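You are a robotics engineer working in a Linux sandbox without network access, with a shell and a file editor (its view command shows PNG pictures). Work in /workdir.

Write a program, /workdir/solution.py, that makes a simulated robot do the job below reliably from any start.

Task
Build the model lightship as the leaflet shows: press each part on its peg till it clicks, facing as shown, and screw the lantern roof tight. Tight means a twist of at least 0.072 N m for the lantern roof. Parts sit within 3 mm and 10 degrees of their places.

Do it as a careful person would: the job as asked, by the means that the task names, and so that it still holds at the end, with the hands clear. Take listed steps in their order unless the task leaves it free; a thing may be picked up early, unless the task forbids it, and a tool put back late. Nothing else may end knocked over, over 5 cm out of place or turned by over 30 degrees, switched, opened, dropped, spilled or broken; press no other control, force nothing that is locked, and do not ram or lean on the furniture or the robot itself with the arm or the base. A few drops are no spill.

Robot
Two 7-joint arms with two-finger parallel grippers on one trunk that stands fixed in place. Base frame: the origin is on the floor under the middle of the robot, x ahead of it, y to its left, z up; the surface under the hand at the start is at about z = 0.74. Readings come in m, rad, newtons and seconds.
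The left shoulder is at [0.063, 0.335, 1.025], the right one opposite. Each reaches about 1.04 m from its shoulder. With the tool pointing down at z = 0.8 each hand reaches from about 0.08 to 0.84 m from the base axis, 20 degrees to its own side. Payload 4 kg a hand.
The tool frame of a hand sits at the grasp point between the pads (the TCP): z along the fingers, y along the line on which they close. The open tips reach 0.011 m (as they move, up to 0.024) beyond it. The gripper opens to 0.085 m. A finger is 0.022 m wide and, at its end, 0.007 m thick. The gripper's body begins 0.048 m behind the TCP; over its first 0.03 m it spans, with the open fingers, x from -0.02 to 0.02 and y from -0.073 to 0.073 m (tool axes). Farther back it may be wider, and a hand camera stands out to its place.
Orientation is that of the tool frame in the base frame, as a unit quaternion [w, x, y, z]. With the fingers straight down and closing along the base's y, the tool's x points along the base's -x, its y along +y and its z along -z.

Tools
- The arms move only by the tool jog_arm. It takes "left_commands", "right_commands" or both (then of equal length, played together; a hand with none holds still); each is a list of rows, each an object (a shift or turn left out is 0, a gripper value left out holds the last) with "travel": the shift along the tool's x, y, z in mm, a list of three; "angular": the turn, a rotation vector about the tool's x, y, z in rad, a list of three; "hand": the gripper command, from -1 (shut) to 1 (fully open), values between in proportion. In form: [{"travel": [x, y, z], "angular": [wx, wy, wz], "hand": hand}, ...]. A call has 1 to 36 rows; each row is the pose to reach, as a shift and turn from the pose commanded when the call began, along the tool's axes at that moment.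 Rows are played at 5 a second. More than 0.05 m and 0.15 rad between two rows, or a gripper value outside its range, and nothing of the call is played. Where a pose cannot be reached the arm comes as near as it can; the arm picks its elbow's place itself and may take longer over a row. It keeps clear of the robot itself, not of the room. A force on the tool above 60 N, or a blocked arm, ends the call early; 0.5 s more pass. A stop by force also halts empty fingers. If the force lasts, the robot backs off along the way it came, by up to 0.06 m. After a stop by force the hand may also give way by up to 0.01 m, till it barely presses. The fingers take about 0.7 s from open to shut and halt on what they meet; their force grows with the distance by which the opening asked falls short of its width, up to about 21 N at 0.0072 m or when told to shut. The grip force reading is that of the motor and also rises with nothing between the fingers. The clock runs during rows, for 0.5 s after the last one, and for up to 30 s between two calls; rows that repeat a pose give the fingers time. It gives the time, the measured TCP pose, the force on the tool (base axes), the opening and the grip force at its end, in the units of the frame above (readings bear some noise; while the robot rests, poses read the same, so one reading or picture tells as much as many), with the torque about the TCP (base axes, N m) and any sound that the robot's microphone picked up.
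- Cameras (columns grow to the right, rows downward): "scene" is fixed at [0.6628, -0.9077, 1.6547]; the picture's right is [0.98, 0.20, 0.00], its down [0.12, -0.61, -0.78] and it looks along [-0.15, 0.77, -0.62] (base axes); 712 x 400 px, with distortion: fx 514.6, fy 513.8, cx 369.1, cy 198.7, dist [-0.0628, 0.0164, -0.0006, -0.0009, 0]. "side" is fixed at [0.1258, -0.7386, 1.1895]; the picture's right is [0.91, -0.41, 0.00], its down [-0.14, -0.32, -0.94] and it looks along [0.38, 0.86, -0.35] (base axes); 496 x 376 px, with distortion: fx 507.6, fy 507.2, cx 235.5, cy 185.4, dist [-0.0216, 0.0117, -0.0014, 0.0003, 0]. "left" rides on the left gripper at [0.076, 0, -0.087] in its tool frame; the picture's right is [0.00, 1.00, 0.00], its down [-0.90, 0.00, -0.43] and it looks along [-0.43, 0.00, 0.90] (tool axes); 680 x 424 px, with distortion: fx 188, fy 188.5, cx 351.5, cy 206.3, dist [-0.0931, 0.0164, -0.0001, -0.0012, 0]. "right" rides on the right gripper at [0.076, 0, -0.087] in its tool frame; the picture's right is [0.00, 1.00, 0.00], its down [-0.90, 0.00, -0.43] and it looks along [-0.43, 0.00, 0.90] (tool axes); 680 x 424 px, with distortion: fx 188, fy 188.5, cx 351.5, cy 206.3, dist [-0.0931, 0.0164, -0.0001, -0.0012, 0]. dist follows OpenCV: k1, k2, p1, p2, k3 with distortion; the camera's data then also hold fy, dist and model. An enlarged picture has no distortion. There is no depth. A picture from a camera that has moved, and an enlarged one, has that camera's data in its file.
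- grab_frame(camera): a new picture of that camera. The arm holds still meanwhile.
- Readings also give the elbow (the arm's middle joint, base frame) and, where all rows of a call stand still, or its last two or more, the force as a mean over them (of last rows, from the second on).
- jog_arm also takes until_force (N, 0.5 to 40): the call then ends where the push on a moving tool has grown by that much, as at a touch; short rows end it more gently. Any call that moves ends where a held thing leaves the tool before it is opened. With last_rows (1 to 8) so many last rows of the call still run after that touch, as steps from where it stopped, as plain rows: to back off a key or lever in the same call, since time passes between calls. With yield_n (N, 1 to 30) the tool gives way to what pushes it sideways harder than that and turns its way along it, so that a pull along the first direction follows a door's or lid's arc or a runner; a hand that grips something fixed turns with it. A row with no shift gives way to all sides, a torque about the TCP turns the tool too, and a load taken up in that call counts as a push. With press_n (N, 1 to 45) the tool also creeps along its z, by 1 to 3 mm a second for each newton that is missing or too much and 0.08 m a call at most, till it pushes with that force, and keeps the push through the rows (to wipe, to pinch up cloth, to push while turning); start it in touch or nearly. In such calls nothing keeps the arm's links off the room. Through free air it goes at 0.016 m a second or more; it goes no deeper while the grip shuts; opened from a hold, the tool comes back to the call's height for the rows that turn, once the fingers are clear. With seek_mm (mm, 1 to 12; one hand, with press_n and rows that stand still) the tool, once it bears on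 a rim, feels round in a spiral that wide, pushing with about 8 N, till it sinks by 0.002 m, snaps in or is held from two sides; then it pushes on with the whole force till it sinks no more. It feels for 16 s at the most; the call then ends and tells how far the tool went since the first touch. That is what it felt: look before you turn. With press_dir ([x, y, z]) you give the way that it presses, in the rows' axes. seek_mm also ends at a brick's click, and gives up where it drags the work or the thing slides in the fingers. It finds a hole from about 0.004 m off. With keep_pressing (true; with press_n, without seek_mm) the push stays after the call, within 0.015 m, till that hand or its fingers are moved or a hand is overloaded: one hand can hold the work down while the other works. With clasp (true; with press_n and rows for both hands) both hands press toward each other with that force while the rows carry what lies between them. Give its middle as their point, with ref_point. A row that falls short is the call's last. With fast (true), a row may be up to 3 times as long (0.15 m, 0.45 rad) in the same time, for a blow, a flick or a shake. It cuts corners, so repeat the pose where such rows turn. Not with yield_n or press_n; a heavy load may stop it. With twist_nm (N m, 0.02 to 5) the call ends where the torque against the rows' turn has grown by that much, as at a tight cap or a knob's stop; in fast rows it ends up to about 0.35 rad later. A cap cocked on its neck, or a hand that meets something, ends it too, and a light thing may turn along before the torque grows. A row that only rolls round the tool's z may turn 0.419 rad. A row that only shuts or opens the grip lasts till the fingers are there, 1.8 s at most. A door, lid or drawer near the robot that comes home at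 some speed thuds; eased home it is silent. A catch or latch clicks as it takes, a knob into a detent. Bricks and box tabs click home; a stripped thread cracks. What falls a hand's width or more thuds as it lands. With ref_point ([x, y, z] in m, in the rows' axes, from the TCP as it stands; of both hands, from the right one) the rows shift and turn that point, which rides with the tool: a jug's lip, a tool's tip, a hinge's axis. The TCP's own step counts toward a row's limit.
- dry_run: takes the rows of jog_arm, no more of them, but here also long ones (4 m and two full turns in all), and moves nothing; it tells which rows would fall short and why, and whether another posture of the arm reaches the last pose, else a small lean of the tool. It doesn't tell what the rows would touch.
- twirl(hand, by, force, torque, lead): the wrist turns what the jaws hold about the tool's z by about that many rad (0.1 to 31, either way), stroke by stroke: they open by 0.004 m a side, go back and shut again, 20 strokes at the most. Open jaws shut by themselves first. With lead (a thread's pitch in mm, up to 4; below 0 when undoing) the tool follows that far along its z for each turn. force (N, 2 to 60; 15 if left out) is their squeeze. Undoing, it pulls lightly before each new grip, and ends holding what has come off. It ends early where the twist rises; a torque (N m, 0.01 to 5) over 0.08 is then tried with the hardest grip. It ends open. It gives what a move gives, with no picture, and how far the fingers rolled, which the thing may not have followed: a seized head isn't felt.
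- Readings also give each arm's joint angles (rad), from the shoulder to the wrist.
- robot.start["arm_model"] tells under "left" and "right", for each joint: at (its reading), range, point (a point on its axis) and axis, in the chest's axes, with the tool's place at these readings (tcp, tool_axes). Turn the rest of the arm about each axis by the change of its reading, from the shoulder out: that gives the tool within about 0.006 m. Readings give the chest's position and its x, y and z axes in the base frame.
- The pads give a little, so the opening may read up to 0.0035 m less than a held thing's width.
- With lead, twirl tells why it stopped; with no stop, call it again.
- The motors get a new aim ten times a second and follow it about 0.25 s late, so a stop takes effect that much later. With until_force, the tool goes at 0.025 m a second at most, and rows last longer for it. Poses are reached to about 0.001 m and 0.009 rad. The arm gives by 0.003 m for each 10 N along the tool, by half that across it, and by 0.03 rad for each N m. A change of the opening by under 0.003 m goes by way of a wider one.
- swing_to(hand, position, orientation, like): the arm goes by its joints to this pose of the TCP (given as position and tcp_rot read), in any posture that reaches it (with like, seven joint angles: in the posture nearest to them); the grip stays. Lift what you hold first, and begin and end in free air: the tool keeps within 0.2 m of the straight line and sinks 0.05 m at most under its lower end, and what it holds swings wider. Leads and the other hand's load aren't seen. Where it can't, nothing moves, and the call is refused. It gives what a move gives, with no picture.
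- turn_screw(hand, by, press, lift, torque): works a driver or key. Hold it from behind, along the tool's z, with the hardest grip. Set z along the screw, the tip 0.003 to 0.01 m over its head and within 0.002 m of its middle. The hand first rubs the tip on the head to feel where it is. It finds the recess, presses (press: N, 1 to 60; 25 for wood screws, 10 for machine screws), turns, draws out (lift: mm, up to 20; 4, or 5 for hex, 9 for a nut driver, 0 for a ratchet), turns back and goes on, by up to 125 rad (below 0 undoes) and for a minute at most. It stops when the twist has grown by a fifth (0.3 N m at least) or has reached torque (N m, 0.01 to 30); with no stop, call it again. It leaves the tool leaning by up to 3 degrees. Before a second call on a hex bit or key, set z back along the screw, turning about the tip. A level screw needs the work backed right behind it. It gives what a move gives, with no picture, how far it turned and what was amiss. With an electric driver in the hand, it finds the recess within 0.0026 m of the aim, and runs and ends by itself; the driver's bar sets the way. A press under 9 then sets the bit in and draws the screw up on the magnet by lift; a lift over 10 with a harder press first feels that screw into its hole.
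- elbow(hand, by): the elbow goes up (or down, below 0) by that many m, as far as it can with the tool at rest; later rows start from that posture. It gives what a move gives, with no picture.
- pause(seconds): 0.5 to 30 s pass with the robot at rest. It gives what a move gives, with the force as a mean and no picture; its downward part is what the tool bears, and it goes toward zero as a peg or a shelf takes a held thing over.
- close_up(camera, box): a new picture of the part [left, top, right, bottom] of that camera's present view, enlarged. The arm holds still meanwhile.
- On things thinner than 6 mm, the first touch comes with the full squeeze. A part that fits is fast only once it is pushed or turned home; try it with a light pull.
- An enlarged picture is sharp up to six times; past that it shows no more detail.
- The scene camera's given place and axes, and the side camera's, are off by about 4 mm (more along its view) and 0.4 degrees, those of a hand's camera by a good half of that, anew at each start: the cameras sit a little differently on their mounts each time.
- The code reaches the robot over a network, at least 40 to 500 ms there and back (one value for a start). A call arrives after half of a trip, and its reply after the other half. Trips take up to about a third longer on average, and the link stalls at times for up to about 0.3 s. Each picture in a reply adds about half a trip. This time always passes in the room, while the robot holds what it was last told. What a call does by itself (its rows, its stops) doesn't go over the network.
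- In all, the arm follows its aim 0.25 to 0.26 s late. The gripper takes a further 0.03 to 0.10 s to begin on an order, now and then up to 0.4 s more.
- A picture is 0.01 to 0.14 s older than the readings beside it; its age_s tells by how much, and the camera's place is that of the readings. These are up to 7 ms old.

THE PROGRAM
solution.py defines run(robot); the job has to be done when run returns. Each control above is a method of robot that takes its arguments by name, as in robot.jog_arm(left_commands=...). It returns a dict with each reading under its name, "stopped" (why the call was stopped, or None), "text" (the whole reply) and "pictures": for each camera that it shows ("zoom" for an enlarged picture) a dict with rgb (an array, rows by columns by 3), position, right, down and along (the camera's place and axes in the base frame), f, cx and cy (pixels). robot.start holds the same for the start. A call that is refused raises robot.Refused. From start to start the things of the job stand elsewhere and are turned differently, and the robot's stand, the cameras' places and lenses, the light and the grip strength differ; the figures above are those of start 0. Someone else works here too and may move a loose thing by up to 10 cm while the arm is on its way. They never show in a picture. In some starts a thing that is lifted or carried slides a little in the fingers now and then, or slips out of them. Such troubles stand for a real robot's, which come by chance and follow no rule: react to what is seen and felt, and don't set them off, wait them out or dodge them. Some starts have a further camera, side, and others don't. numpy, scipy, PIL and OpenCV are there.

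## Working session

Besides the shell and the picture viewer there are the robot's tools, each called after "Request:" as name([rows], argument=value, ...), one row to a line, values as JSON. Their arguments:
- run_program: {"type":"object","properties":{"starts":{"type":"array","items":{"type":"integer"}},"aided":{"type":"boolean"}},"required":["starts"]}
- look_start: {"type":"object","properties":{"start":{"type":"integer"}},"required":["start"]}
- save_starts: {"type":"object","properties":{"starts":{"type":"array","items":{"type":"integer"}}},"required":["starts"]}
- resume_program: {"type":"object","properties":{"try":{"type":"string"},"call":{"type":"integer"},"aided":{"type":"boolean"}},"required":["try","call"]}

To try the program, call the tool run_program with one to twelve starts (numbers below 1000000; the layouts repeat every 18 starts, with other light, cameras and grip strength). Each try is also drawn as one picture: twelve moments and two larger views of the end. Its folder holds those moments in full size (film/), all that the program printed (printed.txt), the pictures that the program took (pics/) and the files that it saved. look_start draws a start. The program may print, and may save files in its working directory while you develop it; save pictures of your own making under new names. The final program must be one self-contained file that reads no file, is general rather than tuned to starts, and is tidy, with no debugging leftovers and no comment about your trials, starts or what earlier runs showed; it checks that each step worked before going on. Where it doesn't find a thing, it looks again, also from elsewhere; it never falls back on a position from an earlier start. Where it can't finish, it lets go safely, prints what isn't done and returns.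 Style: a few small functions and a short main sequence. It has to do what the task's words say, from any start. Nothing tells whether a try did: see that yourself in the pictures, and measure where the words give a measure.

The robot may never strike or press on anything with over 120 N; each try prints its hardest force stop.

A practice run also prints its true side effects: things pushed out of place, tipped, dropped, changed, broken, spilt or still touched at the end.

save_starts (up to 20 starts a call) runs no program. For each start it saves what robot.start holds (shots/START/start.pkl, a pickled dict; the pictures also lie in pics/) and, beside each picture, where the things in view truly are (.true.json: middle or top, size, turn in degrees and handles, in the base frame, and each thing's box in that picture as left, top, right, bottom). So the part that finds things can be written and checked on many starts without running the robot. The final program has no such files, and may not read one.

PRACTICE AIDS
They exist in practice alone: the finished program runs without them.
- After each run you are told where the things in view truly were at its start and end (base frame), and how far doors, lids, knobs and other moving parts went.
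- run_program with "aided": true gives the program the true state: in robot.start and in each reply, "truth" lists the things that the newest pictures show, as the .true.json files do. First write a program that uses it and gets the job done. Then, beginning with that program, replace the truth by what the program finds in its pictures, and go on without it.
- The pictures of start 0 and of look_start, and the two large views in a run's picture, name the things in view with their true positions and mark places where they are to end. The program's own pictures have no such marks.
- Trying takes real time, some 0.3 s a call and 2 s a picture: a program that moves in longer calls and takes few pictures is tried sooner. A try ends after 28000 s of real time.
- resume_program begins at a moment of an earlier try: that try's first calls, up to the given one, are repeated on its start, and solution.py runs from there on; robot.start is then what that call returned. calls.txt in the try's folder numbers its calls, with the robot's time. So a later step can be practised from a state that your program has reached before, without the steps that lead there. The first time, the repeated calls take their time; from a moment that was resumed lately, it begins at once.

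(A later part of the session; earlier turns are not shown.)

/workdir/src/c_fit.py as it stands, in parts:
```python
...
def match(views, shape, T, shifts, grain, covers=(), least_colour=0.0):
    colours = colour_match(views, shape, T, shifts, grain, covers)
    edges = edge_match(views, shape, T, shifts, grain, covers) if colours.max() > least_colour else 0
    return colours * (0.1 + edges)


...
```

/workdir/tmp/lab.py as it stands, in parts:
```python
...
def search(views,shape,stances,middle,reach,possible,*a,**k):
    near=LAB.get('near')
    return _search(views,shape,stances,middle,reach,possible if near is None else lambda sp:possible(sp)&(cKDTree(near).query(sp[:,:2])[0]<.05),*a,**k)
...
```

```bash
cd /workdir && cat src/g_look.py harness.py lg.sh allfake.sh; head -60 runs/033_start39/printed.txt | cut -c1-200
```

```text
# ---------------------------------------------------------------- looking

LANES = {"left": (0.37, 0.15), "right": (-0.29, -0.07)}
STATIONS = [(0.28, 0), (0.43, 0), (0.57, 0.05), (0.69, 0.2)]


def survey(hand, inward):
    """Pictures of the hand's half of the table from above; the first round also calibrates its camera."""
    pictures, pads = [], []
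    for (way, y), k in product(zip((1, -1), LANES[hand.side]), range(len(STATIONS))):
        x, tilt = STATIONS[::way][k]
        if hand.move(pose([x, y - hand.sign * inward, 1.06], pointing(0, tilt))):
            hand.move(hand.home)
        pictures.append(hand.shoot([216, 40, 488, 210]))
        if hand.mount is None and way == 1 and k > 1:
            pads.append(hand.shoot([251, 215, 451, 340]))
    if pads:
        hand.calibrate(pictures, pads)
    hand.move(hand.home)
    hand.unfold()
    return [View(picture, hand.mount, hand.cast) for picture in pictures]


def look_around(hands, scene):
    """Find the ship and the loose parts, from other places after each mishap."""
    park(hands, scene)
    scene.take_stock([view for hand in hands for view in survey(hand, 0.025 * (scene.mishaps % 3))])
    trace("scene", scene=scene)  #D


def over(part, grasp):
    """The pose from which to look at a part before taking it and after letting it go."""
    tool = part.pose @ grasp.tool
    return raised(tool, max(50 * MM, part.pose[2, 3] + part.shape.high[2] - tool[2, 3] + 35 * MM))


def sight_part(hand, scene, part):
    """Take a close look at a loose part and correct its pose; returns whether it was much as expected."""
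    (x, y, z), covers = part.pose[:3, 3], [hand.fingers(), *scene.covers(part)]
    view, finds = hand.look(part.box(15 * MM)), []
    for way in {part.kind, *scene.ways(scene.steps[0][0])}:
        finds += [(score, way, T) for score, T in search(
            [view], way.shape, stances(way, z), np.array([x, y, 0]), (0, 0),
            lambda spots: scene.suits(way, spots, part) | (z > TABLE + 0.01), covers, 2)]
    if part.kind.lean:  # a fallen part looks much alike in several poses, so the present one gets a head start
        score, T = polish([view], part.shape, part.pose, 8 * MM, 0.2 * bool(part.kind.period), covers)
        finds.append((1.15 * score, part.kind, T))
    found = [(score * scene.odds(way) * (1.1 if way is part.kind else 1)
              * len(seen_edges(view, way.shape, T, covers, 999)) ** 0.5, way, T) for score, way, T in finds if score > 0.19]
    trace("pre", hand=hand, view=view, part=part, found=found)  #D
    if not found:
        scene.false_finds.append(part)
        raise Mishap(f"the {part.kind.name} is not where it was")
    _, way, T = max(found, key=itemgetter(0))
    T = min(alike(way, T), key=lambda other: np.linalg.norm(difference(other, part.pose)))
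    expected = way is part.kind and np.linalg.norm(difference(T, part.pose) / np.repeat([5 * MM, 0.2], 3)) < 1
    part.kind, part.shape, part.pose = way, way.shape, T
    return expected


def sight_load(hand, view):
    """Correct the pose of the held part; returns whether it sits in the fingers as it did."""
    part, covers, axes = hand.part, [hand.fingers()], upright((0, 0, 0), yaw_of(hand.tool))[:3, :3]
    T = sweep([view], part.shape, part.pose, (4 * MM, MM), 0.1 * bool(part.kind.period), covers, axes)
    T = fit([view], part.shape, T, leeway((1, 1, 0.02), (0.002, 0.002, 0.05 if part.kind.period else 1e-4), axes), covers, MM)
    trace("load", hand=hand, view=view, part=part, T=T, covers=covers)  #D
    shift = np.linalg.norm((T - part.pose)[:3, 3])
    hand.hold(part, T)
    return shift < 1.3 * MM and likeness([view], part.shape, T, covers) > 0.18


def has_swung(hand, view):
    """Whether the held part has swung between the fingers, which shows on tall parts only; if so, correct its pose."""
    part, covers, axes = hand.part, [hand.fingers()], upright((0, 0, 0), yaw_of(hand.tool))[:3, :3]
    if part.shape.high[2] < 40 * MM:
        return False
    guesses = [sweep([view], part.shape, hand.tool @ pose(turn=(0, swing, 0)) @ hand.held, (10 * MM, MM), 0, covers, axes)
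               for swing in np.linspace(-0.48, 0.48, 13)]
    T = max(guesses, key=lambda guess: likeness([view], part.shape, guess, covers))
    T = fit([view], part.shape, T, leeway((1, 1, 0.02), (0.002, 0.05, 1e-4), axes), covers, MM)
    trace("swing", hand=hand, view=view, part=part, T=T, covers=covers)  #D
    swung = np.linalg.norm(difference(T, part.pose)[3:]) > 0.055
    if swung:
        hand.hold(part, T)
    return swung


def sight_peg(view, scene, covers):
    """Where the seat is by the look of its peg alone; the nearer to the expected place, the likelier."""
    seat, peg, shifts = scene.seat(), scene.peg(), lattice(3 * MM, 3 * MM, step=0.3 * MM)
    covers = [*covers, (scene.around_seat(peg=False), raised(seat, -0.6 * MM))]
    scores = match([view], peg, seat, shifts, 0.4 * MM, covers) / (1 + (shifts ** 2).sum(1) / (2.5 * MM) ** 2)
    return fit([view], peg, pose(shifts[scores.argmax()]) @ seat, leeway((0.3, 0.3, 0.02), (1e-4,) * 3), covers, 0.8 * MM)


def sight_ship(hand, scene, view, covers):
    """Correct the pose of the ship, going by the next peg above all; returns how well the view bears it out."""
    ship, firmness = scene.ship, leeway((2, 2, 0.02), (1e-4, 1e-4, 0.003))
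    before = scene.seat()  #D
    rough = sweep([view], ship.shape, ship.pose, (6 * MM, 6 * MM), 0, covers)
    ship.pose = fit([view], ship.shape, rough, firmness, covers, MM)
    score, seat = likeness([view], ship.shape, ship.pose, covers), sight_peg(view, scene, covers)
    trace("ship", hand=hand, view=view, scene=scene, before=before, peg=seat, covers=covers)  #D
    ship.pose = seat @ inverse(scene.seat()) @ ship.pose
    return score


def sight_seated(hand, scene, part):
    """Correct the pose of the ship after a part was put on; returns how well that part shows on its seat."""
    view, covers = hand.look(Thing(part.shape, scene.seat()).box(15 * MM)), [hand.fingers()]
    whole = Shape(*scene.ship.shape.solids, *shifted(part.shape.solids, scene.steps[0][1]))
    rough = sweep([view], whole, scene.ship.pose, (5 * MM, 5 * MM), 0, covers)
    scene.ship.pose = fit([view], whole, rough, leeway((2, 2, 0.02), (1e-4, 1e-4, 0.003)), covers, MM)
    trace("after", hand=hand, view=view, scene=scene, part=part, covers=covers)  #D
    return likeness([view], part.shape, scene.seat(), [*covers, (scene.ship.shape, scene.ship.pose)])


# ---- development harness
import pickle, time, traceback, os, json, sys
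TRACE=[]; CALLS=[]; CTX={'n0':0}
KINDS={k.name:k for k,_ in STEPS}
def mm(x): return '['+' '.join('%.1f'%v for v in np.ravel(x)*1e3)+']'
def deg(a): return '%.1f'%np.degrees(a)
class Proxy:
    def __init__(s,r): s.r=r; s.start=r.start; s.Refused=r.Refused
    def __getattr__(s,name):
        def call(**kw):
            t0=time.time()
            if len(CALLS)>=CTX.get('calls',1e9): CTX['stop']=0; raise KeyboardInterrupt
            try: rep=getattr(s.r,name)(**kw); CTX[name]=CTX.get(name,0)+time.time()-t0
            except s.Refused as e: CALLS.append((name,kw,{'refused':str(e)})); print('REFUSED',name,e); raise
            CALLS.append((name,kw,rep)); CTX['t']=rep.get('t',CTX.get('t'))
            if rep.get('truth'): CTX['truth']=rep['truth']
            odd={k:v for k,v in rep.items() if not k.startswith(('left_','right_','left joints','right joints','chest','stopped in row','head pan','hardest','stops so')) and k not in('t','text','stopped','truth','pictures') and v!='snap'}
            st=rep.get('stopped')
            if st and 'as was asked' in st: st=None
            if (odd or st) and name not in('twirl','close_up'): print('   !',ncall(),name,st or '',odd or '')
            return rep
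        return call
def ncall(): return CTX['n0']+len(CALLS)
def keyof(k): b=KINDS[k.name]; return k.name if k is b else (k.name,fallen(b).index(k))
def kindof(n): return KINDS[n] if isinstance(n,str) else fallen(KINDS[n[0]])[n[1]]
def pack(scene):
    return dict(ship=scene.ship.pose,leaflet=scene.leaflet.pose,done=len(STEPS)-len(scene.steps),parts=[(keyof(p.kind),p.pose) for p in scene.parts],racks=[r.pose for r in scene.racks],blocked=scene.blocked,clutter=scene.clutter,slack=scene.slack and STEPS.index(scene.slack),mishaps=scene.mishaps)
def built(n): return Shape(*HULL.solids,*[s for k,p in STEPS[:n] for s in shifted(k.shape.solids,p)])
def unpack(d):
    s=Scene(); s.ship=Thing(built(d['done']),d['ship']); s.leaflet=Thing(LEAFLET,d['leaflet']); s.steps=list(STEPS[d['done']:]); s.known=True; s.mishaps=d.get('mishaps',0)
    s.parts=[Thing(kindof(n).shape,T,kindof(n)) for n,T in d['parts']]; s.racks=[Thing(RACK,T) for T in d['racks']]; s.blocked,s.clutter=b,_=d['blocked'],d['clutter']
    s.wall=((np.arange(len(b))-len(b)//2)*CELL+MIDDLE[1])[b.mean(1)<.6].max(); s.slack=d.get('slack') and STEPS[d['slack']]
    return s
def checkpoint(hands,scene):
    n=len(STEPS)-len(scene.steps)
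    TRACE.append(dict(tag='state',call=ncall(),scene=pack(scene),hands=[(h.mount,h.bias,h.cast) for h in hands]))
    if time.time()-CTX['t0']>CTX.get('cap',1e9): CTX['stop']=0; raise KeyboardInterrupt
    if n>=CTX.get('stop',99) and not scene.slack: raise KeyboardInterrupt
def true_of(kind,T):
    c=[t for t in CTX.get('truth',[]) if t['name'].endswith(kind.name)]
    if not c: return ''
    m=apply(T,kind.shape.middle); t=min(c,key=lambda t:np.linalg.norm(t['centre'][:2]-m[:2]))
    return ' vs true '+mm(m-t['centre'])+(' '+deg(wrap(yaw_of(T)-np.radians(t['yaw']),kind.period)) if kind.period else '')+(f" TILT {t['tilt']}" if t['tilt']>1 else '')
def trace(tag,**k):
    h=k.get('hand'); v=k.get('view'); e=dict(tag=tag,call=ncall()); o=None
    if h is not None:
        e.update(side=h.side,tool=h.tool,opening=h.opening,mount=h.mount,cast=h.cast,held=h.held,t=h.reply['t']); ax=upright((0,0,0),yaw_of(h.tool))[:3,:3]
        F=h.reply[h.side+'_wrist_force']
    if v is not None: e['view']=max(i for i,c in enumerate(CALLS) if c[0]=='close_up')
    if 'part' in k: p=k['part']; e.update(kind=keyof(p.kind),pose=p.pose)
    if 'scene' in k: sc=k['scene']; e.update(ship=sc.ship.pose,done=len(STEPS)-len(sc.steps))
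    if tag=='scene':
        e['scene']=pack(sc); want=[kk.name for kk,_ in sc.steps]
        for p in sc.parts: want.remove(p.kind.name)
        o=f"ship {mm(sc.ship.pose[:2,3])} {deg(yaw_of(sc.ship.pose))} wall {sc.wall:.3f} missing {want} fallen {[(keyof(p.kind),mm(p.pose[:3,3])) for p in sc.parts if p.kind.lean or p.pose[2,3]>.75]} t {CTX['t']} real {time.time()-CTX['t0']:.0f}"
    elif tag=='plan':
        m=k['move']; g=m.grasp; n=len(STEPS)-len(sc.steps)
        print(f'== {n} {sc.steps[0][0].name} call {ncall()} t {CTX.get("t")} real {time.time()-CTX["t0"]:.0f}',*([] if g is None else [g.hand.side,'final' if m.final else 'RELAY',f'cost {m.cost:.1f} tilt {deg(np.pi-lean_of(g.tool))} w {mm([g.widths[1]-.004,g.opening])} head',deg(yaw_of(m.start@g.tool)),deg(yaw_of(m.goal@g.tool)),'at',mm(m.start[:2,3])]))
        if g: e.update(grasp=g.tool,start=m.start,goal=m.goal,final=m.final)
    elif tag=='pre':
        f=sorted(k['found'],key=lambda x:-x[0]); e['found']=[(s,T) for s,w,T in f]; e['ways']=[keyof(w) for s,w,T in f]
        o=' '.join('%.1f%s'%(s,'(way %d)'%keyof(w)[1] if w.lean else '') for s,w,_ in f[:4])+(f" d {mm((f[0][2]-p.pose)[:2,3])} {deg(wrap(yaw_of(f[0][2])-yaw_of(p.pose),p.kind.period or 1e-6))}{true_of(f[0][1],f[0][2])}" if f else '')
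    elif tag=='grip': o=f"{mm(h.opening)} off {mm(difference(h.tool,k['tool'])[:3]@ax)} F {F}"
    elif tag=='load':
        T=e['T']=k['T']; o=f"d {mm((T-p.pose)[:3,3]@ax)} {mm(difference(T,p.pose)[3:]@ax)} like {likeness([v],p.shape,T,k['covers']):.2f} open {mm(h.opening)}{true_of(p.kind,T)}"
    elif tag=='ship':
        e['peg']=k['peg']; cov=k['covers']
        o=f"d {mm((sc.seat()-k['before'])[:2,3])} like {likeness([v],sc.ship.shape,sc.ship.pose,cov):.2f} peg {mm((k['peg']-sc.seat())[:3,3]@ax)} sup {support(v,sc.peg(),k['peg'],cov+[(sc.around_seat(False),sc.seat())]):.2f}"
    elif tag=='located': o='%.2f'%likeness(k['views'],sc.ship.shape,k['T'])
    elif tag=='finds':
        f=sorted(k['finds'],key=lambda x:-x[0]); e['finds']=[(s,keyof(p.kind),p.pose) for s,p in f]
        if f and (f[0][0]<.2 or any(p.kind.lean for _,p in f)): o=' '.join(f'{s:.2f} {keyof(p.kind)} {mm(p.pose[:3,3])}' for s,p in f[:4])
    elif tag=='tuck': o=f"elbow y {k['top'][1]+k['aside'][1]:.3f} -> {h.reply[h.side+'_elbow'][1]:.3f} call {ncall()}"
    elif tag=='swing':
        T=e['T']=k['T']; o=f"d {mm((T-p.pose)[:3,3]@ax)} {deg((difference(T,p.pose)[3:]@ax)[1])} like {likeness([v],p.shape,T,k['covers']):.2f}"
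    elif tag=='tap': o=f"{k['force']} {h.side} tilt {deg(np.pi-lean_of(h.tool))} {mm((h.tool-k['tool'])[:3,3]@ax)} F {F} {h.heard}"
    elif tag in('above','push','down'):
        if k['goal'] is None: k['goal']=CTX['goal']
        CTX['goal']=k['goal']; e.update(goal=k['goal'],pose=h.part.pose,F=F); o=f"{k.get('trial',k.get('force'))} {mm((h.part.pose-k['goal'])[:3,3]@ax)} F {F} {'' if h.reply['stopped'] or tag=='above' else 'free'} {h.heard}"
    elif tag=='plumb': o=f'tilt {deg(np.pi-lean_of(h.tool))} strain {h.strain(h.tool):.2f} {h.reply[h.side+"_joint angles"]}'
    elif tag=='twirl': o=f"z {mm(h.tool[2,3]-TABLE)} M {h.reply[h.side+'_moment']} {({a:b for a,b in h.reply.items() if a in('fingers rolled','strokes','heard','stopped')})}"
    elif tag=='after':
        cov=k['covers']+[(sc.ship.shape,sc.ship.pose)]; T=fit([v],p.shape,sweep([v],p.shape,sc.seat(),(1e-4,1e-4,8*MM),0,cov),leeway((.1,.1,2),(1e-4,1e-4,.1)),cov,MM)
        o=f"like {likeness([v],p.shape,sc.seat(),cov):.2f} dz {mm((T-sc.seat())[2,3])} {likeness([v],p.shape,T,cov):.2f}{true_of(p.kind,sc.seat())}"
    TRACE.append(e)
    if o is not None: print('  ',tag,o)
    if tag=='mishap' and sc.mishaps>CTX.get('halt',99): raise KeyboardInterrupt
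_run=run
def run(robot):
    CTX['t0']=time.time(); robot=Proxy(robot)
    try:
        if os.path.exists('/workdir/cfg.json'): CTX.update(json.load(open('/workdir/cfg.json')))
        CTX['start']=os.path.basename(os.getcwd()); CTX['robot']=robot
        if 'lab' in CTX: exec(open('/workdir/tmp/lab.py').read(),globals())
        if robot.start.get('t',1)>0:
            d=pickle.load(open(f"/workdir/runs/{CTX['try']}/trace.pkl",'rb')); st=[e for e in d['trace'] if e['tag']=='state' and e['call']<=CTX['call']][-1]; CTX['d']=d
            CTX['n0']=CTX['call']; now=robot.pause(seconds=0.5); robot.start={**d['start'],**{k:v for k,v in now.items() if k!='pictures'}}
            hands=[Hand(robot,'left'),Hand(robot,'right')]
            for h,(m,b,c) in zip(hands,st['hands']): h.mount,h.bias,h.cast=m,b,c
            scene=unpack(st['scene'])
            if 'exp' in CTX: exec(open(CTX['exp']).read(),globals()); experiment(robot,hands,scene)
            else: build(robot,hands,scene); stand_clear(robot,hands,scene)
        else: _run(robot)
    except KeyboardInterrupt: print('halted')
    except Exception: print(traceback.format_exc())
    [r.pop('pictures',None) for n,_,r in CALLS if n!='close_up']
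    pickle.dump(dict(trace=TRACE,calls=CALLS,start=dict(robot.start)),open('trace.pkl','wb')); print('calls',ncall(),'t',CTX.get('t'),'real',round(time.time()-CTX['t0']),'cpu',round(time.process_time()),{k:round(CTX.get(k,0)) for k in('jog_arm','close_up','pause','twirl','swing_to','elbow')},'max elbow y',max(r['left_elbow'][1] for _,_,r in CALLS if 'left_elbow' in r))
for f in runs/$1_start*/printed.txt; do echo "######## $f"; grep -v "^   \(pre\|grip\|load\|swing\|ship\|above (0, 0)\|push 6 .*free $\|after\|push 10 .*snap$\|located\|tap 8 .*snap$\|plumb\)" $f | grep -B1 -v "^== .* final" | grep -v "^--" | cut -c1-${2:-170}; done
export OMP_NUM_THREADS=1 OPENBLAS_NUM_THREADS=1
cd /workdir; echo "$@" | tr ' ' '\n' | xargs -P2 -I{} sh -c 'python fake.py {} > tmp/fake{}.txt 2>&1'
for n in "$@"; do echo "--- $n"; grep -v "^   [a-z]" tmp/fake$n.txt | grep -B1 -v "^== .* final" | grep -v "^--" | cut -c1-400; done
ORDER [4, -5]
   located 0.65
   scene ship [685.2 33.0] -90.6 wall 0.478 missing [] fallen [] t 55.6 real 97
== 0 lifeboat call 42 t 55.6 real 103 left RELAY cost 19.0 tilt 0.0 w [15.6 29.6] head 42.3 -60.0 at [633.1 327.8]
   pre 8.9(way 4) 7.7(way 4) d [0.3 0.4] 1.1 vs true [0.5 1.2 0.5] 0.4
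   grip [14.9] off [-0.4 0.1 0.3] F [0.7, -0.3, 0.2]
   load d [0.9 -0.0 -0.0] [0.0 -0.1 3.1] like 0.61 open [14.9] vs true [1.1 1.7 0.5] 0.6
DROP at [624.8 313.0 125.7]
   ! 56 jog_arm  {'heard': 'thud'}
the lifeboat slipped out of the fingers
   located 0.65
   TRUE [('[471.0 411.0 747.0]', 0), ('[509.0 424.0 747.0]', 85)]
   finds 0.82 lifeboat [470.8 411.2 740.0] 0.56 ('lifeboat', 4) [470.8 411.2 740.0] 0.43 ('lifeboat', 0) [509.2 424.6 740.0] 0.41 lifeboat [510.2 421.9 740.0]
   scene ship [685.2 33.1] -90.5 wall 0.478 missing [] fallen [(('lifeboat', 0), '[509.2 424.6 740.0]')] t 156.7 real 241
== 0 lifeboat call 99 t 156.7 real 257 left final cost 3.6 tilt 8.0 w [15.6 29.6] head -32.7 89.5 at [470.8 411.2]
no clear way 7.2
   tuck elbow y 0.342 -> 0.342 call 100
   pre 9.2 5.7(way 4) 4.3(way 1) 3.5(way 2) d [0.9 -0.3] -0.3 vs true [0.6 -0.1 0.5] -0.1
   grip [14.4] off [-0.7 -0.3 -0.2] F [-0.3, -0.8, 0.5]
   load d [0.5 -0.1 -0.0] [-0.0 -0.0 -13.2] like 0.56 open [14.4] vs true [1.0 -0.5 -0.5] -0.8
   load d [-0.5 0.1 0.0] [0.0 0.0 -9.7] like 0.59 open [14.4] vs true [-0.1 1.0 -0.1] -0.8
   ship d [-0.0 -0.5] like 0.54 peg [-0.1 -0.1 0.0] sup 0.57
   above (0, 0) [0.2 -0.2 5.7] F [0.3, 0.0, -0.1]  
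   push 6 [0.4 -0.0 2.2] F [-0.4, 2.3, 0.8] free 
   push 10 [0.8 0.1 0.0] F [1.2, 2.3, 1.0]  snap
   after like 0.87 dz [-0.9] 0.91 vs true [0.5 0.1 -0.5] -0.4
== 1 lifeboat call 125 t 232.9 real 371 left RELAY cost 26.5 tilt 8.0 w [42.5 56.5] head -133.9 -25.0 at [509.2 424.6]
no clear way 6.2
   tuck elbow y 0.359 -> 0.319 call 131
   pre 8.1(way 0) 7.2(way 0) 4.6 3.4(way 2) d [0.7 0.1] 1.4 vs true [1.2 0.8 0.7] -88.4 TILT 85
   grip [15.7] off [-0.5 0.1 0.7] F [-0.9, 0.4, -0.4]
the fingers missed the lifeboat
   located 0.66
   TRUE [('[706.0 161.0 798.0]', 0), ('[509.0 423.0 747.0]', 85)]
   finds 0.38 lifeboat [509.5 422.5 740.0] 0.29 ('lifeboat', 0) [509.4 423.6 740.0] 0.26 ('lifeboat', 4) [509.5 422.5 740.0] 0.21 ('lifeboat', 2) [509.0 423.9 740.0]
   scene ship [685.2 33.0] -90.5 wall 0.478 missing [] fallen [] t 331.7 real 507
== 1 lifeboat call 183 t 331.7 real 509 left final cost 9.9 tilt 8.0 w [15.6 29.6] head -134.0 89.5 at [509.5 422.5]
no clear way 6.8
   tuck elbow y 0.362 -> 0.322 call 190
   pre 3.6 3.4(way 0) 2.4(way 2) 2.2(way 4) d [-3.6 -2.7] -0.1 vs true [-3.1 -3.2 0.5] -1.1 TILT 85
   grip [15.3] off [-0.5 0.5 -0.9] F [0.4, 0.7, 0.5]
   load d [2.2 1.0 0.0] [0.0 -0.0 19.6] like 0.06 open [15.3] vs true [-3.9 -4.5 -0.5] 1.1 TILT 87
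   load d [-0.9 -0.7 0.0] [-0.0 0.1 16.1] like 0.10 open [15.3] vs true [0.4 -5.2 -0.1] 2.1 TILT 87
the lifeboat has slid in the fingers
   ! 207 elbow  {'left hand out of reach, approached as far as the arm can': 'row 1'}
   down None [-0.2 -0.4 0.2] F [0.2, -0.2, 1.1]  snap
== 1 lifeboat call 214 t 418.4 real 609 left final cost 0.6 tilt 0.0 w [15.6 29.6] head -15.0 -90.5 at [469.7 219.6]
   pre 4.5 4.4(way 0) 2.8(way 4) 2.7(way 1) d [-1.1 1.7] -3.6 vs true [4.7 -0.7 0.5] -1.6 TILT 85
   grip [14.9] off [0.4 -0.2 0.2] F [0.5, -0.6, -0.7]
   load d [-3.9 -0.5 -0.0] [-0.0 0.0 32.2] like 0.09 open [14.9] vs true [0.8 0.0 -0.5] 2.3 TILT 91
   load d [3.1 -1.1 -0.0] [0.0 0.0 -47.6] like 0.16 open [14.5] vs true [-0.7 -2.5 -1.3] -0.5 TILT 91
the lifeboat has slid in the fingers
   down None [-0.2 -0.3 -0.2] F [0.2, 0.0, 0.8]  snap
== 1 lifeboat call 241 t 467.8 real 676 left final cost 0.6 tilt 0.0 w [15.6 29.6] head -15.0 -90.5 at [469.8 219.8]
   pre 4.5 4.2(way 0) 2.8(way 4) 2.7(way 1) d [1.5 1.5] -0.9 vs true [4.3 -0.6 0.5] -0.9 TILT 85
   grip [15.4] off [0.6 0.4 -0.4] F [-0.2, 0.6, 0.2]
   load d [-3.2 -1.3 -0.0] [0.0 0.0 -102.8] like 0.07 open [15.4] vs true [0.8 -1.0 -0.5] -5.7 TILT 87
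   load d [1.1 0.1 -0.0] [0.0 0.0 55.5] like 0.16 open [15.4] vs true [1.4 2.6 -0.1] -2.6 TILT 87
the lifeboat has slid in the fingers
   down None [0.0 -0.9 -0.4] F [0.4, -0.3, -0.1]  snap
```

```bash
cd /workdir && python - <<'E'
import glob,re,collections
d=collections.defaultdict(list)
for f in sorted(glob.glob('runs/0[23]*_start*/printed.txt')):
    kind=None;n=0
    for l in open(f):
        m=re.match(r'== \d+ (.*?) call',l)
        if m: kind=m.group(1);n=0
        m=re.search(r'load d .* like ([\d.]+)',l)
        if m: d[kind,min(n,1)].append((float(m.group(1)),f[5:16])); n+=1
for k in sorted(d): 
    v=sorted(d[k]); print(k,len(v),[a for a,_ in v[:6]],v[0][1])
E
ls runs | tr '\n' ' '; df -h /workdir /tmp | cat
```

```text
002_start0 003_start0 004_start0 005_start0 006_start0 006_start15 006_start6 007_start0 007_start14 008_start0 009_start0 010_start0 011_start0 011_start1 011_start2 011_start3 011_start4 011_start5 011_start6 011_start7 011_start8 012_start10 012_start11 012_start12 012_start13 012_start14 012_start15 012_start16 012_start17 012_start9 013_start0 013_start8 014_start0 014_start8 015_start18 015_start26 016_start19 016_start20 016_start21 016_start22 016_start23 016_start24 017_start22 018_start22 019_start22 020_start22 021_start41 021_start42 022_start41 023_start41 024_start54 024_start56 024_start58 024_start61 025_start62 025_start63 025_start64 025_start65 026_start30 026_start31 027_start32 027_start33 029_start158 029_start194 029_start32 029_start34 030_start33 031_start34 031_start35 032_start36 032_start37 033_start39 033_start40 Filesystem      Size  Used Avail Use% Mounted on
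/dev/vda        252G  3.4G   78G   5% /
/dev/vda        252G  3.4G   78G   5% /Traceback (most recent call last):
  File "<stdin>", line 10, in <module>
TypeError: '<' not supported between instances of 'NoneType' and 'str'
```

```bash
cd /workdir && python - <<'E'
import glob,re,collections
d=collections.defaultdict(list)
for f in sorted(glob.glob('runs/0[23]*_start*/printed.txt')):
    kind='?';n=0
    for l in open(f):
        m=re.match(r'== \d+ (.*?) call',l)
        if m: kind=m.group(1);n=0
        m=re.search(r'load d .* like ([\d.]+)',l)
        if m: d[kind,min(n,1)].append((float(m.group(1)),f[5:16])); n+=1
for k in sorted(d): 
    v=sorted(d[k]); print(k,len(v),[a for a,_ in v[:6]],v[0][1])
E
```

```text
('?', 0) 2 [0.51, 0.58] 022_start41
('?', 1) 15 [0.34, 0.35, 0.36, 0.38, 0.42, 0.47] 022_start41
('beacon lens', 0) 13 [0.39, 0.39, 0.42, 0.43, 0.43, 0.45] 024_start54
('beacon lens', 1) 10 [0.39, 0.47, 0.48, 0.48, 0.5, 0.51] 024_start56
('buoy', 0) 16 [0.17, 0.35, 0.47, 0.47, 0.48, 0.52] 027_start32
('buoy', 1) 12 [0.34, 0.38, 0.41, 0.41, 0.42, 0.42] 025_start64
('deckhouse', 0) 12 [0.33, 0.33, 0.34, 0.34, 0.35, 0.36] 021_start41
('deckhouse', 1) 12 [0.36, 0.38, 0.4, 0.43, 0.46, 0.49] 021_start42
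('fog horn', 0) 13 [0.36, 0.42, 0.46, 0.53, 0.55, 0.55] 025_start65
('fog horn', 1) 10 [0.51, 0.52, 0.52, 0.53, 0.53, 0.54] 027_start32
('funnel', 0) 11 [0.43, 0.49, 0.59, 0.62, 0.64, 0.67] 025_start64
('funnel', 1) 10 [0.54, 0.57, 0.57, 0.57, 0.58, 0.59] 027_start32
('lantern roof', 0) 13 [0.46, 0.59, 0.59, 0.59, 0.6, 0.61] 024_start56
('lantern roof', 1) 10 [0.55, 0.55, 0.56, 0.57, 0.58, 0.58] 024_start58
('lantern sleeve', 0) 11 [0.48, 0.5, 0.51, 0.52, 0.52, 0.55] 025_start65
('lantern sleeve', 1) 10 [0.38, 0.41, 0.41, 0.42, 0.42, 0.42] 024_start58
('lifeboat', 0) 39 [0.06, 0.07, 0.07, 0.09, 0.43, 0.48] 033_start39
('lifeboat', 1) 29 [0.1, 0.16, 0.16, 0.37, 0.37, 0.51] 033_start39
('light tower', 0) 17 [0.51, 0.53, 0.54, 0.55, 0.56, 0.57] 024_start61
('light tower', 1) 14 [0.43, 0.46, 0.46, 0.48, 0.48, 0.51] 025_start65
('mast', 0) 27 [0.38, 0.39, 0.45, 0.45, 0.46, 0.48] 024_start61
('mast', 1) 21 [0.31, 0.38, 0.41, 0.42, 0.44, 0.45] 024_start61
('railed gallery', 0) 19 [0.39, 0.4, 0.43, 0.44, 0.46, 0.46] 031_start35
('railed gallery', 1) 12 [0.44, 0.46, 0.48, 0.48, 0.49, 0.49] 025_start65
('ventilator', 0) 32 [0.31, 0.32, 0.34, 0.35, 0.35, 0.36] 021_start41
('ventilator', 1) 23 [0.24, 0.27, 0.3, 0.32, 0.33, 0.34] 024_start61
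('wheelhouse', 0) 13 [0.64, 0.65, 0.65, 0.65, 0.65, 0.65] 025_start65
('wheelhouse', 1) 10 [0.61, 0.61, 0.62, 0.63, 0.65, 0.66] 024_start54
('windlass', 0) 16 [0.26, 0.35, 0.35, 0.36, 0.36, 0.37] 021_start42
('windlass', 1) 10 [0.42, 0.44, 0.44, 0.45, 0.46, 0.49] 021_start41
```

```bash
cd /workdir && rm -rf src_old6 && cp -r src src_old6 && cat ed.py && grep -n "" src/*.py | grep -v "#D$" | awk -F: '{l=$0; sub(/^[^:]*:[^:]*:/,"",l); if (length(l)>120) print}' ; python -m pyflakes --version; head -c 1500 runs/025_start64/calls.txt; ls runs/025_start64
```

```text
def sub(f,a,b):
    f='/workdir/'+(f if '/' in f or f=='harness.py' else 'src/'+f); s=open(f).read(); assert s.count(a)==1,(f,a,s.count(a)); open(f,'w').write(s.replace(a,b))
def span(f,a,b,new):
    f='/workdir/'+(f if '/' in f or f=='harness.py' else 'src/'+f); s=open(f).read(); i=s.index(a); j=s.index(b,i+1) if b else len(s); open(f,'w').write(s[:i]+new+s[j:])
src/b_models.py:187:OPEN_PADS = Shape(*[("black", np.array([(x, side * y, z) for x, z in PAD + [(10.9, -26.4), (-10.9, -26.4)] for y in ys]))
src/d_hand.py:83:            self.note(self.robot.swing_to(hand=self.side, position=tool[:3, 3].tolist(), orientation=[w, x, y, z], like=like))
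src/e_scene.py:132:                     for score, part in (self.finds(views, kind, count) if count else ()) if score > 0.1 * 0.85 ** self.mishaps]
src/e_scene.py:135:                if len(self.loose(kind)) < count and not any(twin.stands_on(part.pose[:3, 3], 0) for twin in self.loose(kind)):
src/e_scene.py:158:            if vacant.any() and np.linalg.norm((spots - thing.pose[:3, 3])[:, :2], axis=1).min() < 2 * thing.shape.radius + margin:
src/e_scene.py:196:        return Shape(*[(colour, points) for colour, points in shifted(self.ship.shape.solids, -np.array(self.steps[0][1]))
src/f_plan.py:68:    for hand, skew, side, tilt, spare in product(hands, skews, (90, -90) if kind.period or kind.lean else (90,), TILTS, spares):
src/f_plan.py:71:                yield Grasp(hand, tool, (0.65 * width, span + 4 * MM), span + spare * MM, cost + 0.2 * (spares[0] - spare))
src/f_plan.py:127:            best = min(best, Move(grasp.cost + pick[0] + place[0], part, grasp, pick[1], place[1]), key=attrgetter("cost"))
src/g_look.py:51:              * len(seen_edges(view, way.shape, T, covers, 999)) ** 0.5, way, T) for score, way, T in finds if score > 0.19]
src/g_look.py:67:    T = fit([view], part.shape, T, leeway((1, 1, 0.02), (0.002, 0.002, 0.05 if part.kind.period else 1e-4), axes), covers, MM)
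src/g_look.py:79:    guesses = [sweep([view], part.shape, hand.tool @ pose(turn=(0, swing, 0)) @ hand.held, (10 * MM, MM), 0, covers, axes)
src/g_look.py:95:    return fit([view], peg, pose(shifts[scores.argmax()]) @ seat, leeway((0.3, 0.3, 0.02), (1e-4,) * 3), covers, 0.8 * MM)
src/h_work.py:98:    """Lower the held part from one height over its goal to another, trying round about if it catches; returns where it went."""
src/h_work.py:132:    tools = (pose(rim, pointing(hand.bearing(hand.tool)[0], tilt)) @ pose([0, 0, -0.014]) for tilt in np.arange(0, 0.1, 0.01))
src/h_work.py:176:    move = plan_move(grasps(crown, hands, spares=[0]), Thing(kind.shape, place, kind), place, alike(kind, place), scene.obstacles())
1 7.2 s swing_to
2 15.9 s swing_to
3 17.1 s jog_arm
4 17.2 s close_up
5 18.8 s jog_arm
6 18.9 s close_up
7 20.6 s jog_arm
8 20.6 s close_up
9 20.8 s close_up
10 22.2 s jog_arm
11 22.3 s close_up
12 22.4 s close_up
13 24.4 s jog_arm
14 24.5 s close_up
15 26.0 s jog_arm
16 26.1 s close_up
17 27.8 s jog_arm
18 27.9 s close_up
19 29.5 s jog_arm
20 29.6 s close_up
21 31.9 s jog_arm
22 34.1 s swing_to
23 35.7 s jog_arm
24 35.8 s close_up
25 37.4 s jog_arm
26 37.5 s close_up
27 39.1 s jog_arm
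28 39.2 s close_up
29 39.4 s close_up
30 40.8 s jog_arm
31 40.9 s close_up
32 41.0 s close_up
33 42.9 s jog_arm
34 43.0 s close_up
35 44.5 s jog_arm
36 44.5 s close_up
37 46.2 s jog_arm
38 46.2 s close_up
39 47.9 s jog_arm
40 48.0 s close_up
41 50.9 s jog_arm
42 53.0 s swing_to
43 85.0 s jog_arm
44 88.2 s jog_arm
45 89.3 s pause
46 89.3 s close_up
47 94.4 s jog_arm
48 95.2 s jog_arm
49 96.4 s jog_arm
50 97.4 s pause
51 97.5 s close_up
52 99.1 s jog_arm
53 101.1 s jog_arm
54 103.3 s jog_arm
55 105.4 s jog_arm
56 107.8 s jog_arm
57 109.0 s pause
58 109.1 s close_up
59 112.1 s jog_arm
60 112.9 s jog_arm
61 113.8 s jog_arm
62 114.6 s jog_arm
63 117.0 s jog_arm
64 119.5 s jog_arm
65 120.5 s jog_arm
66 122.0 s jog_arm
67 123.1 s pause
68 123.2 s close_up
69 124.9 s jog_arm
70 127.9 s jog_arm
71 131.7 s jog_arm
72 132.8 s pause
73 132.8 s close_up
74 142.8 s jog_arm
75 144.0 s jog_arm
76 145.1 s pause
77 145.1 s close_up
78 146.9 s jog_arm
79 148.5 s jog_arm
80 150.9 s jog_arm
81 152.9 s jog_arm
82 15calls.txt
film.png
printed.txt
solution.py
python3.13: No module named pyflakes
```

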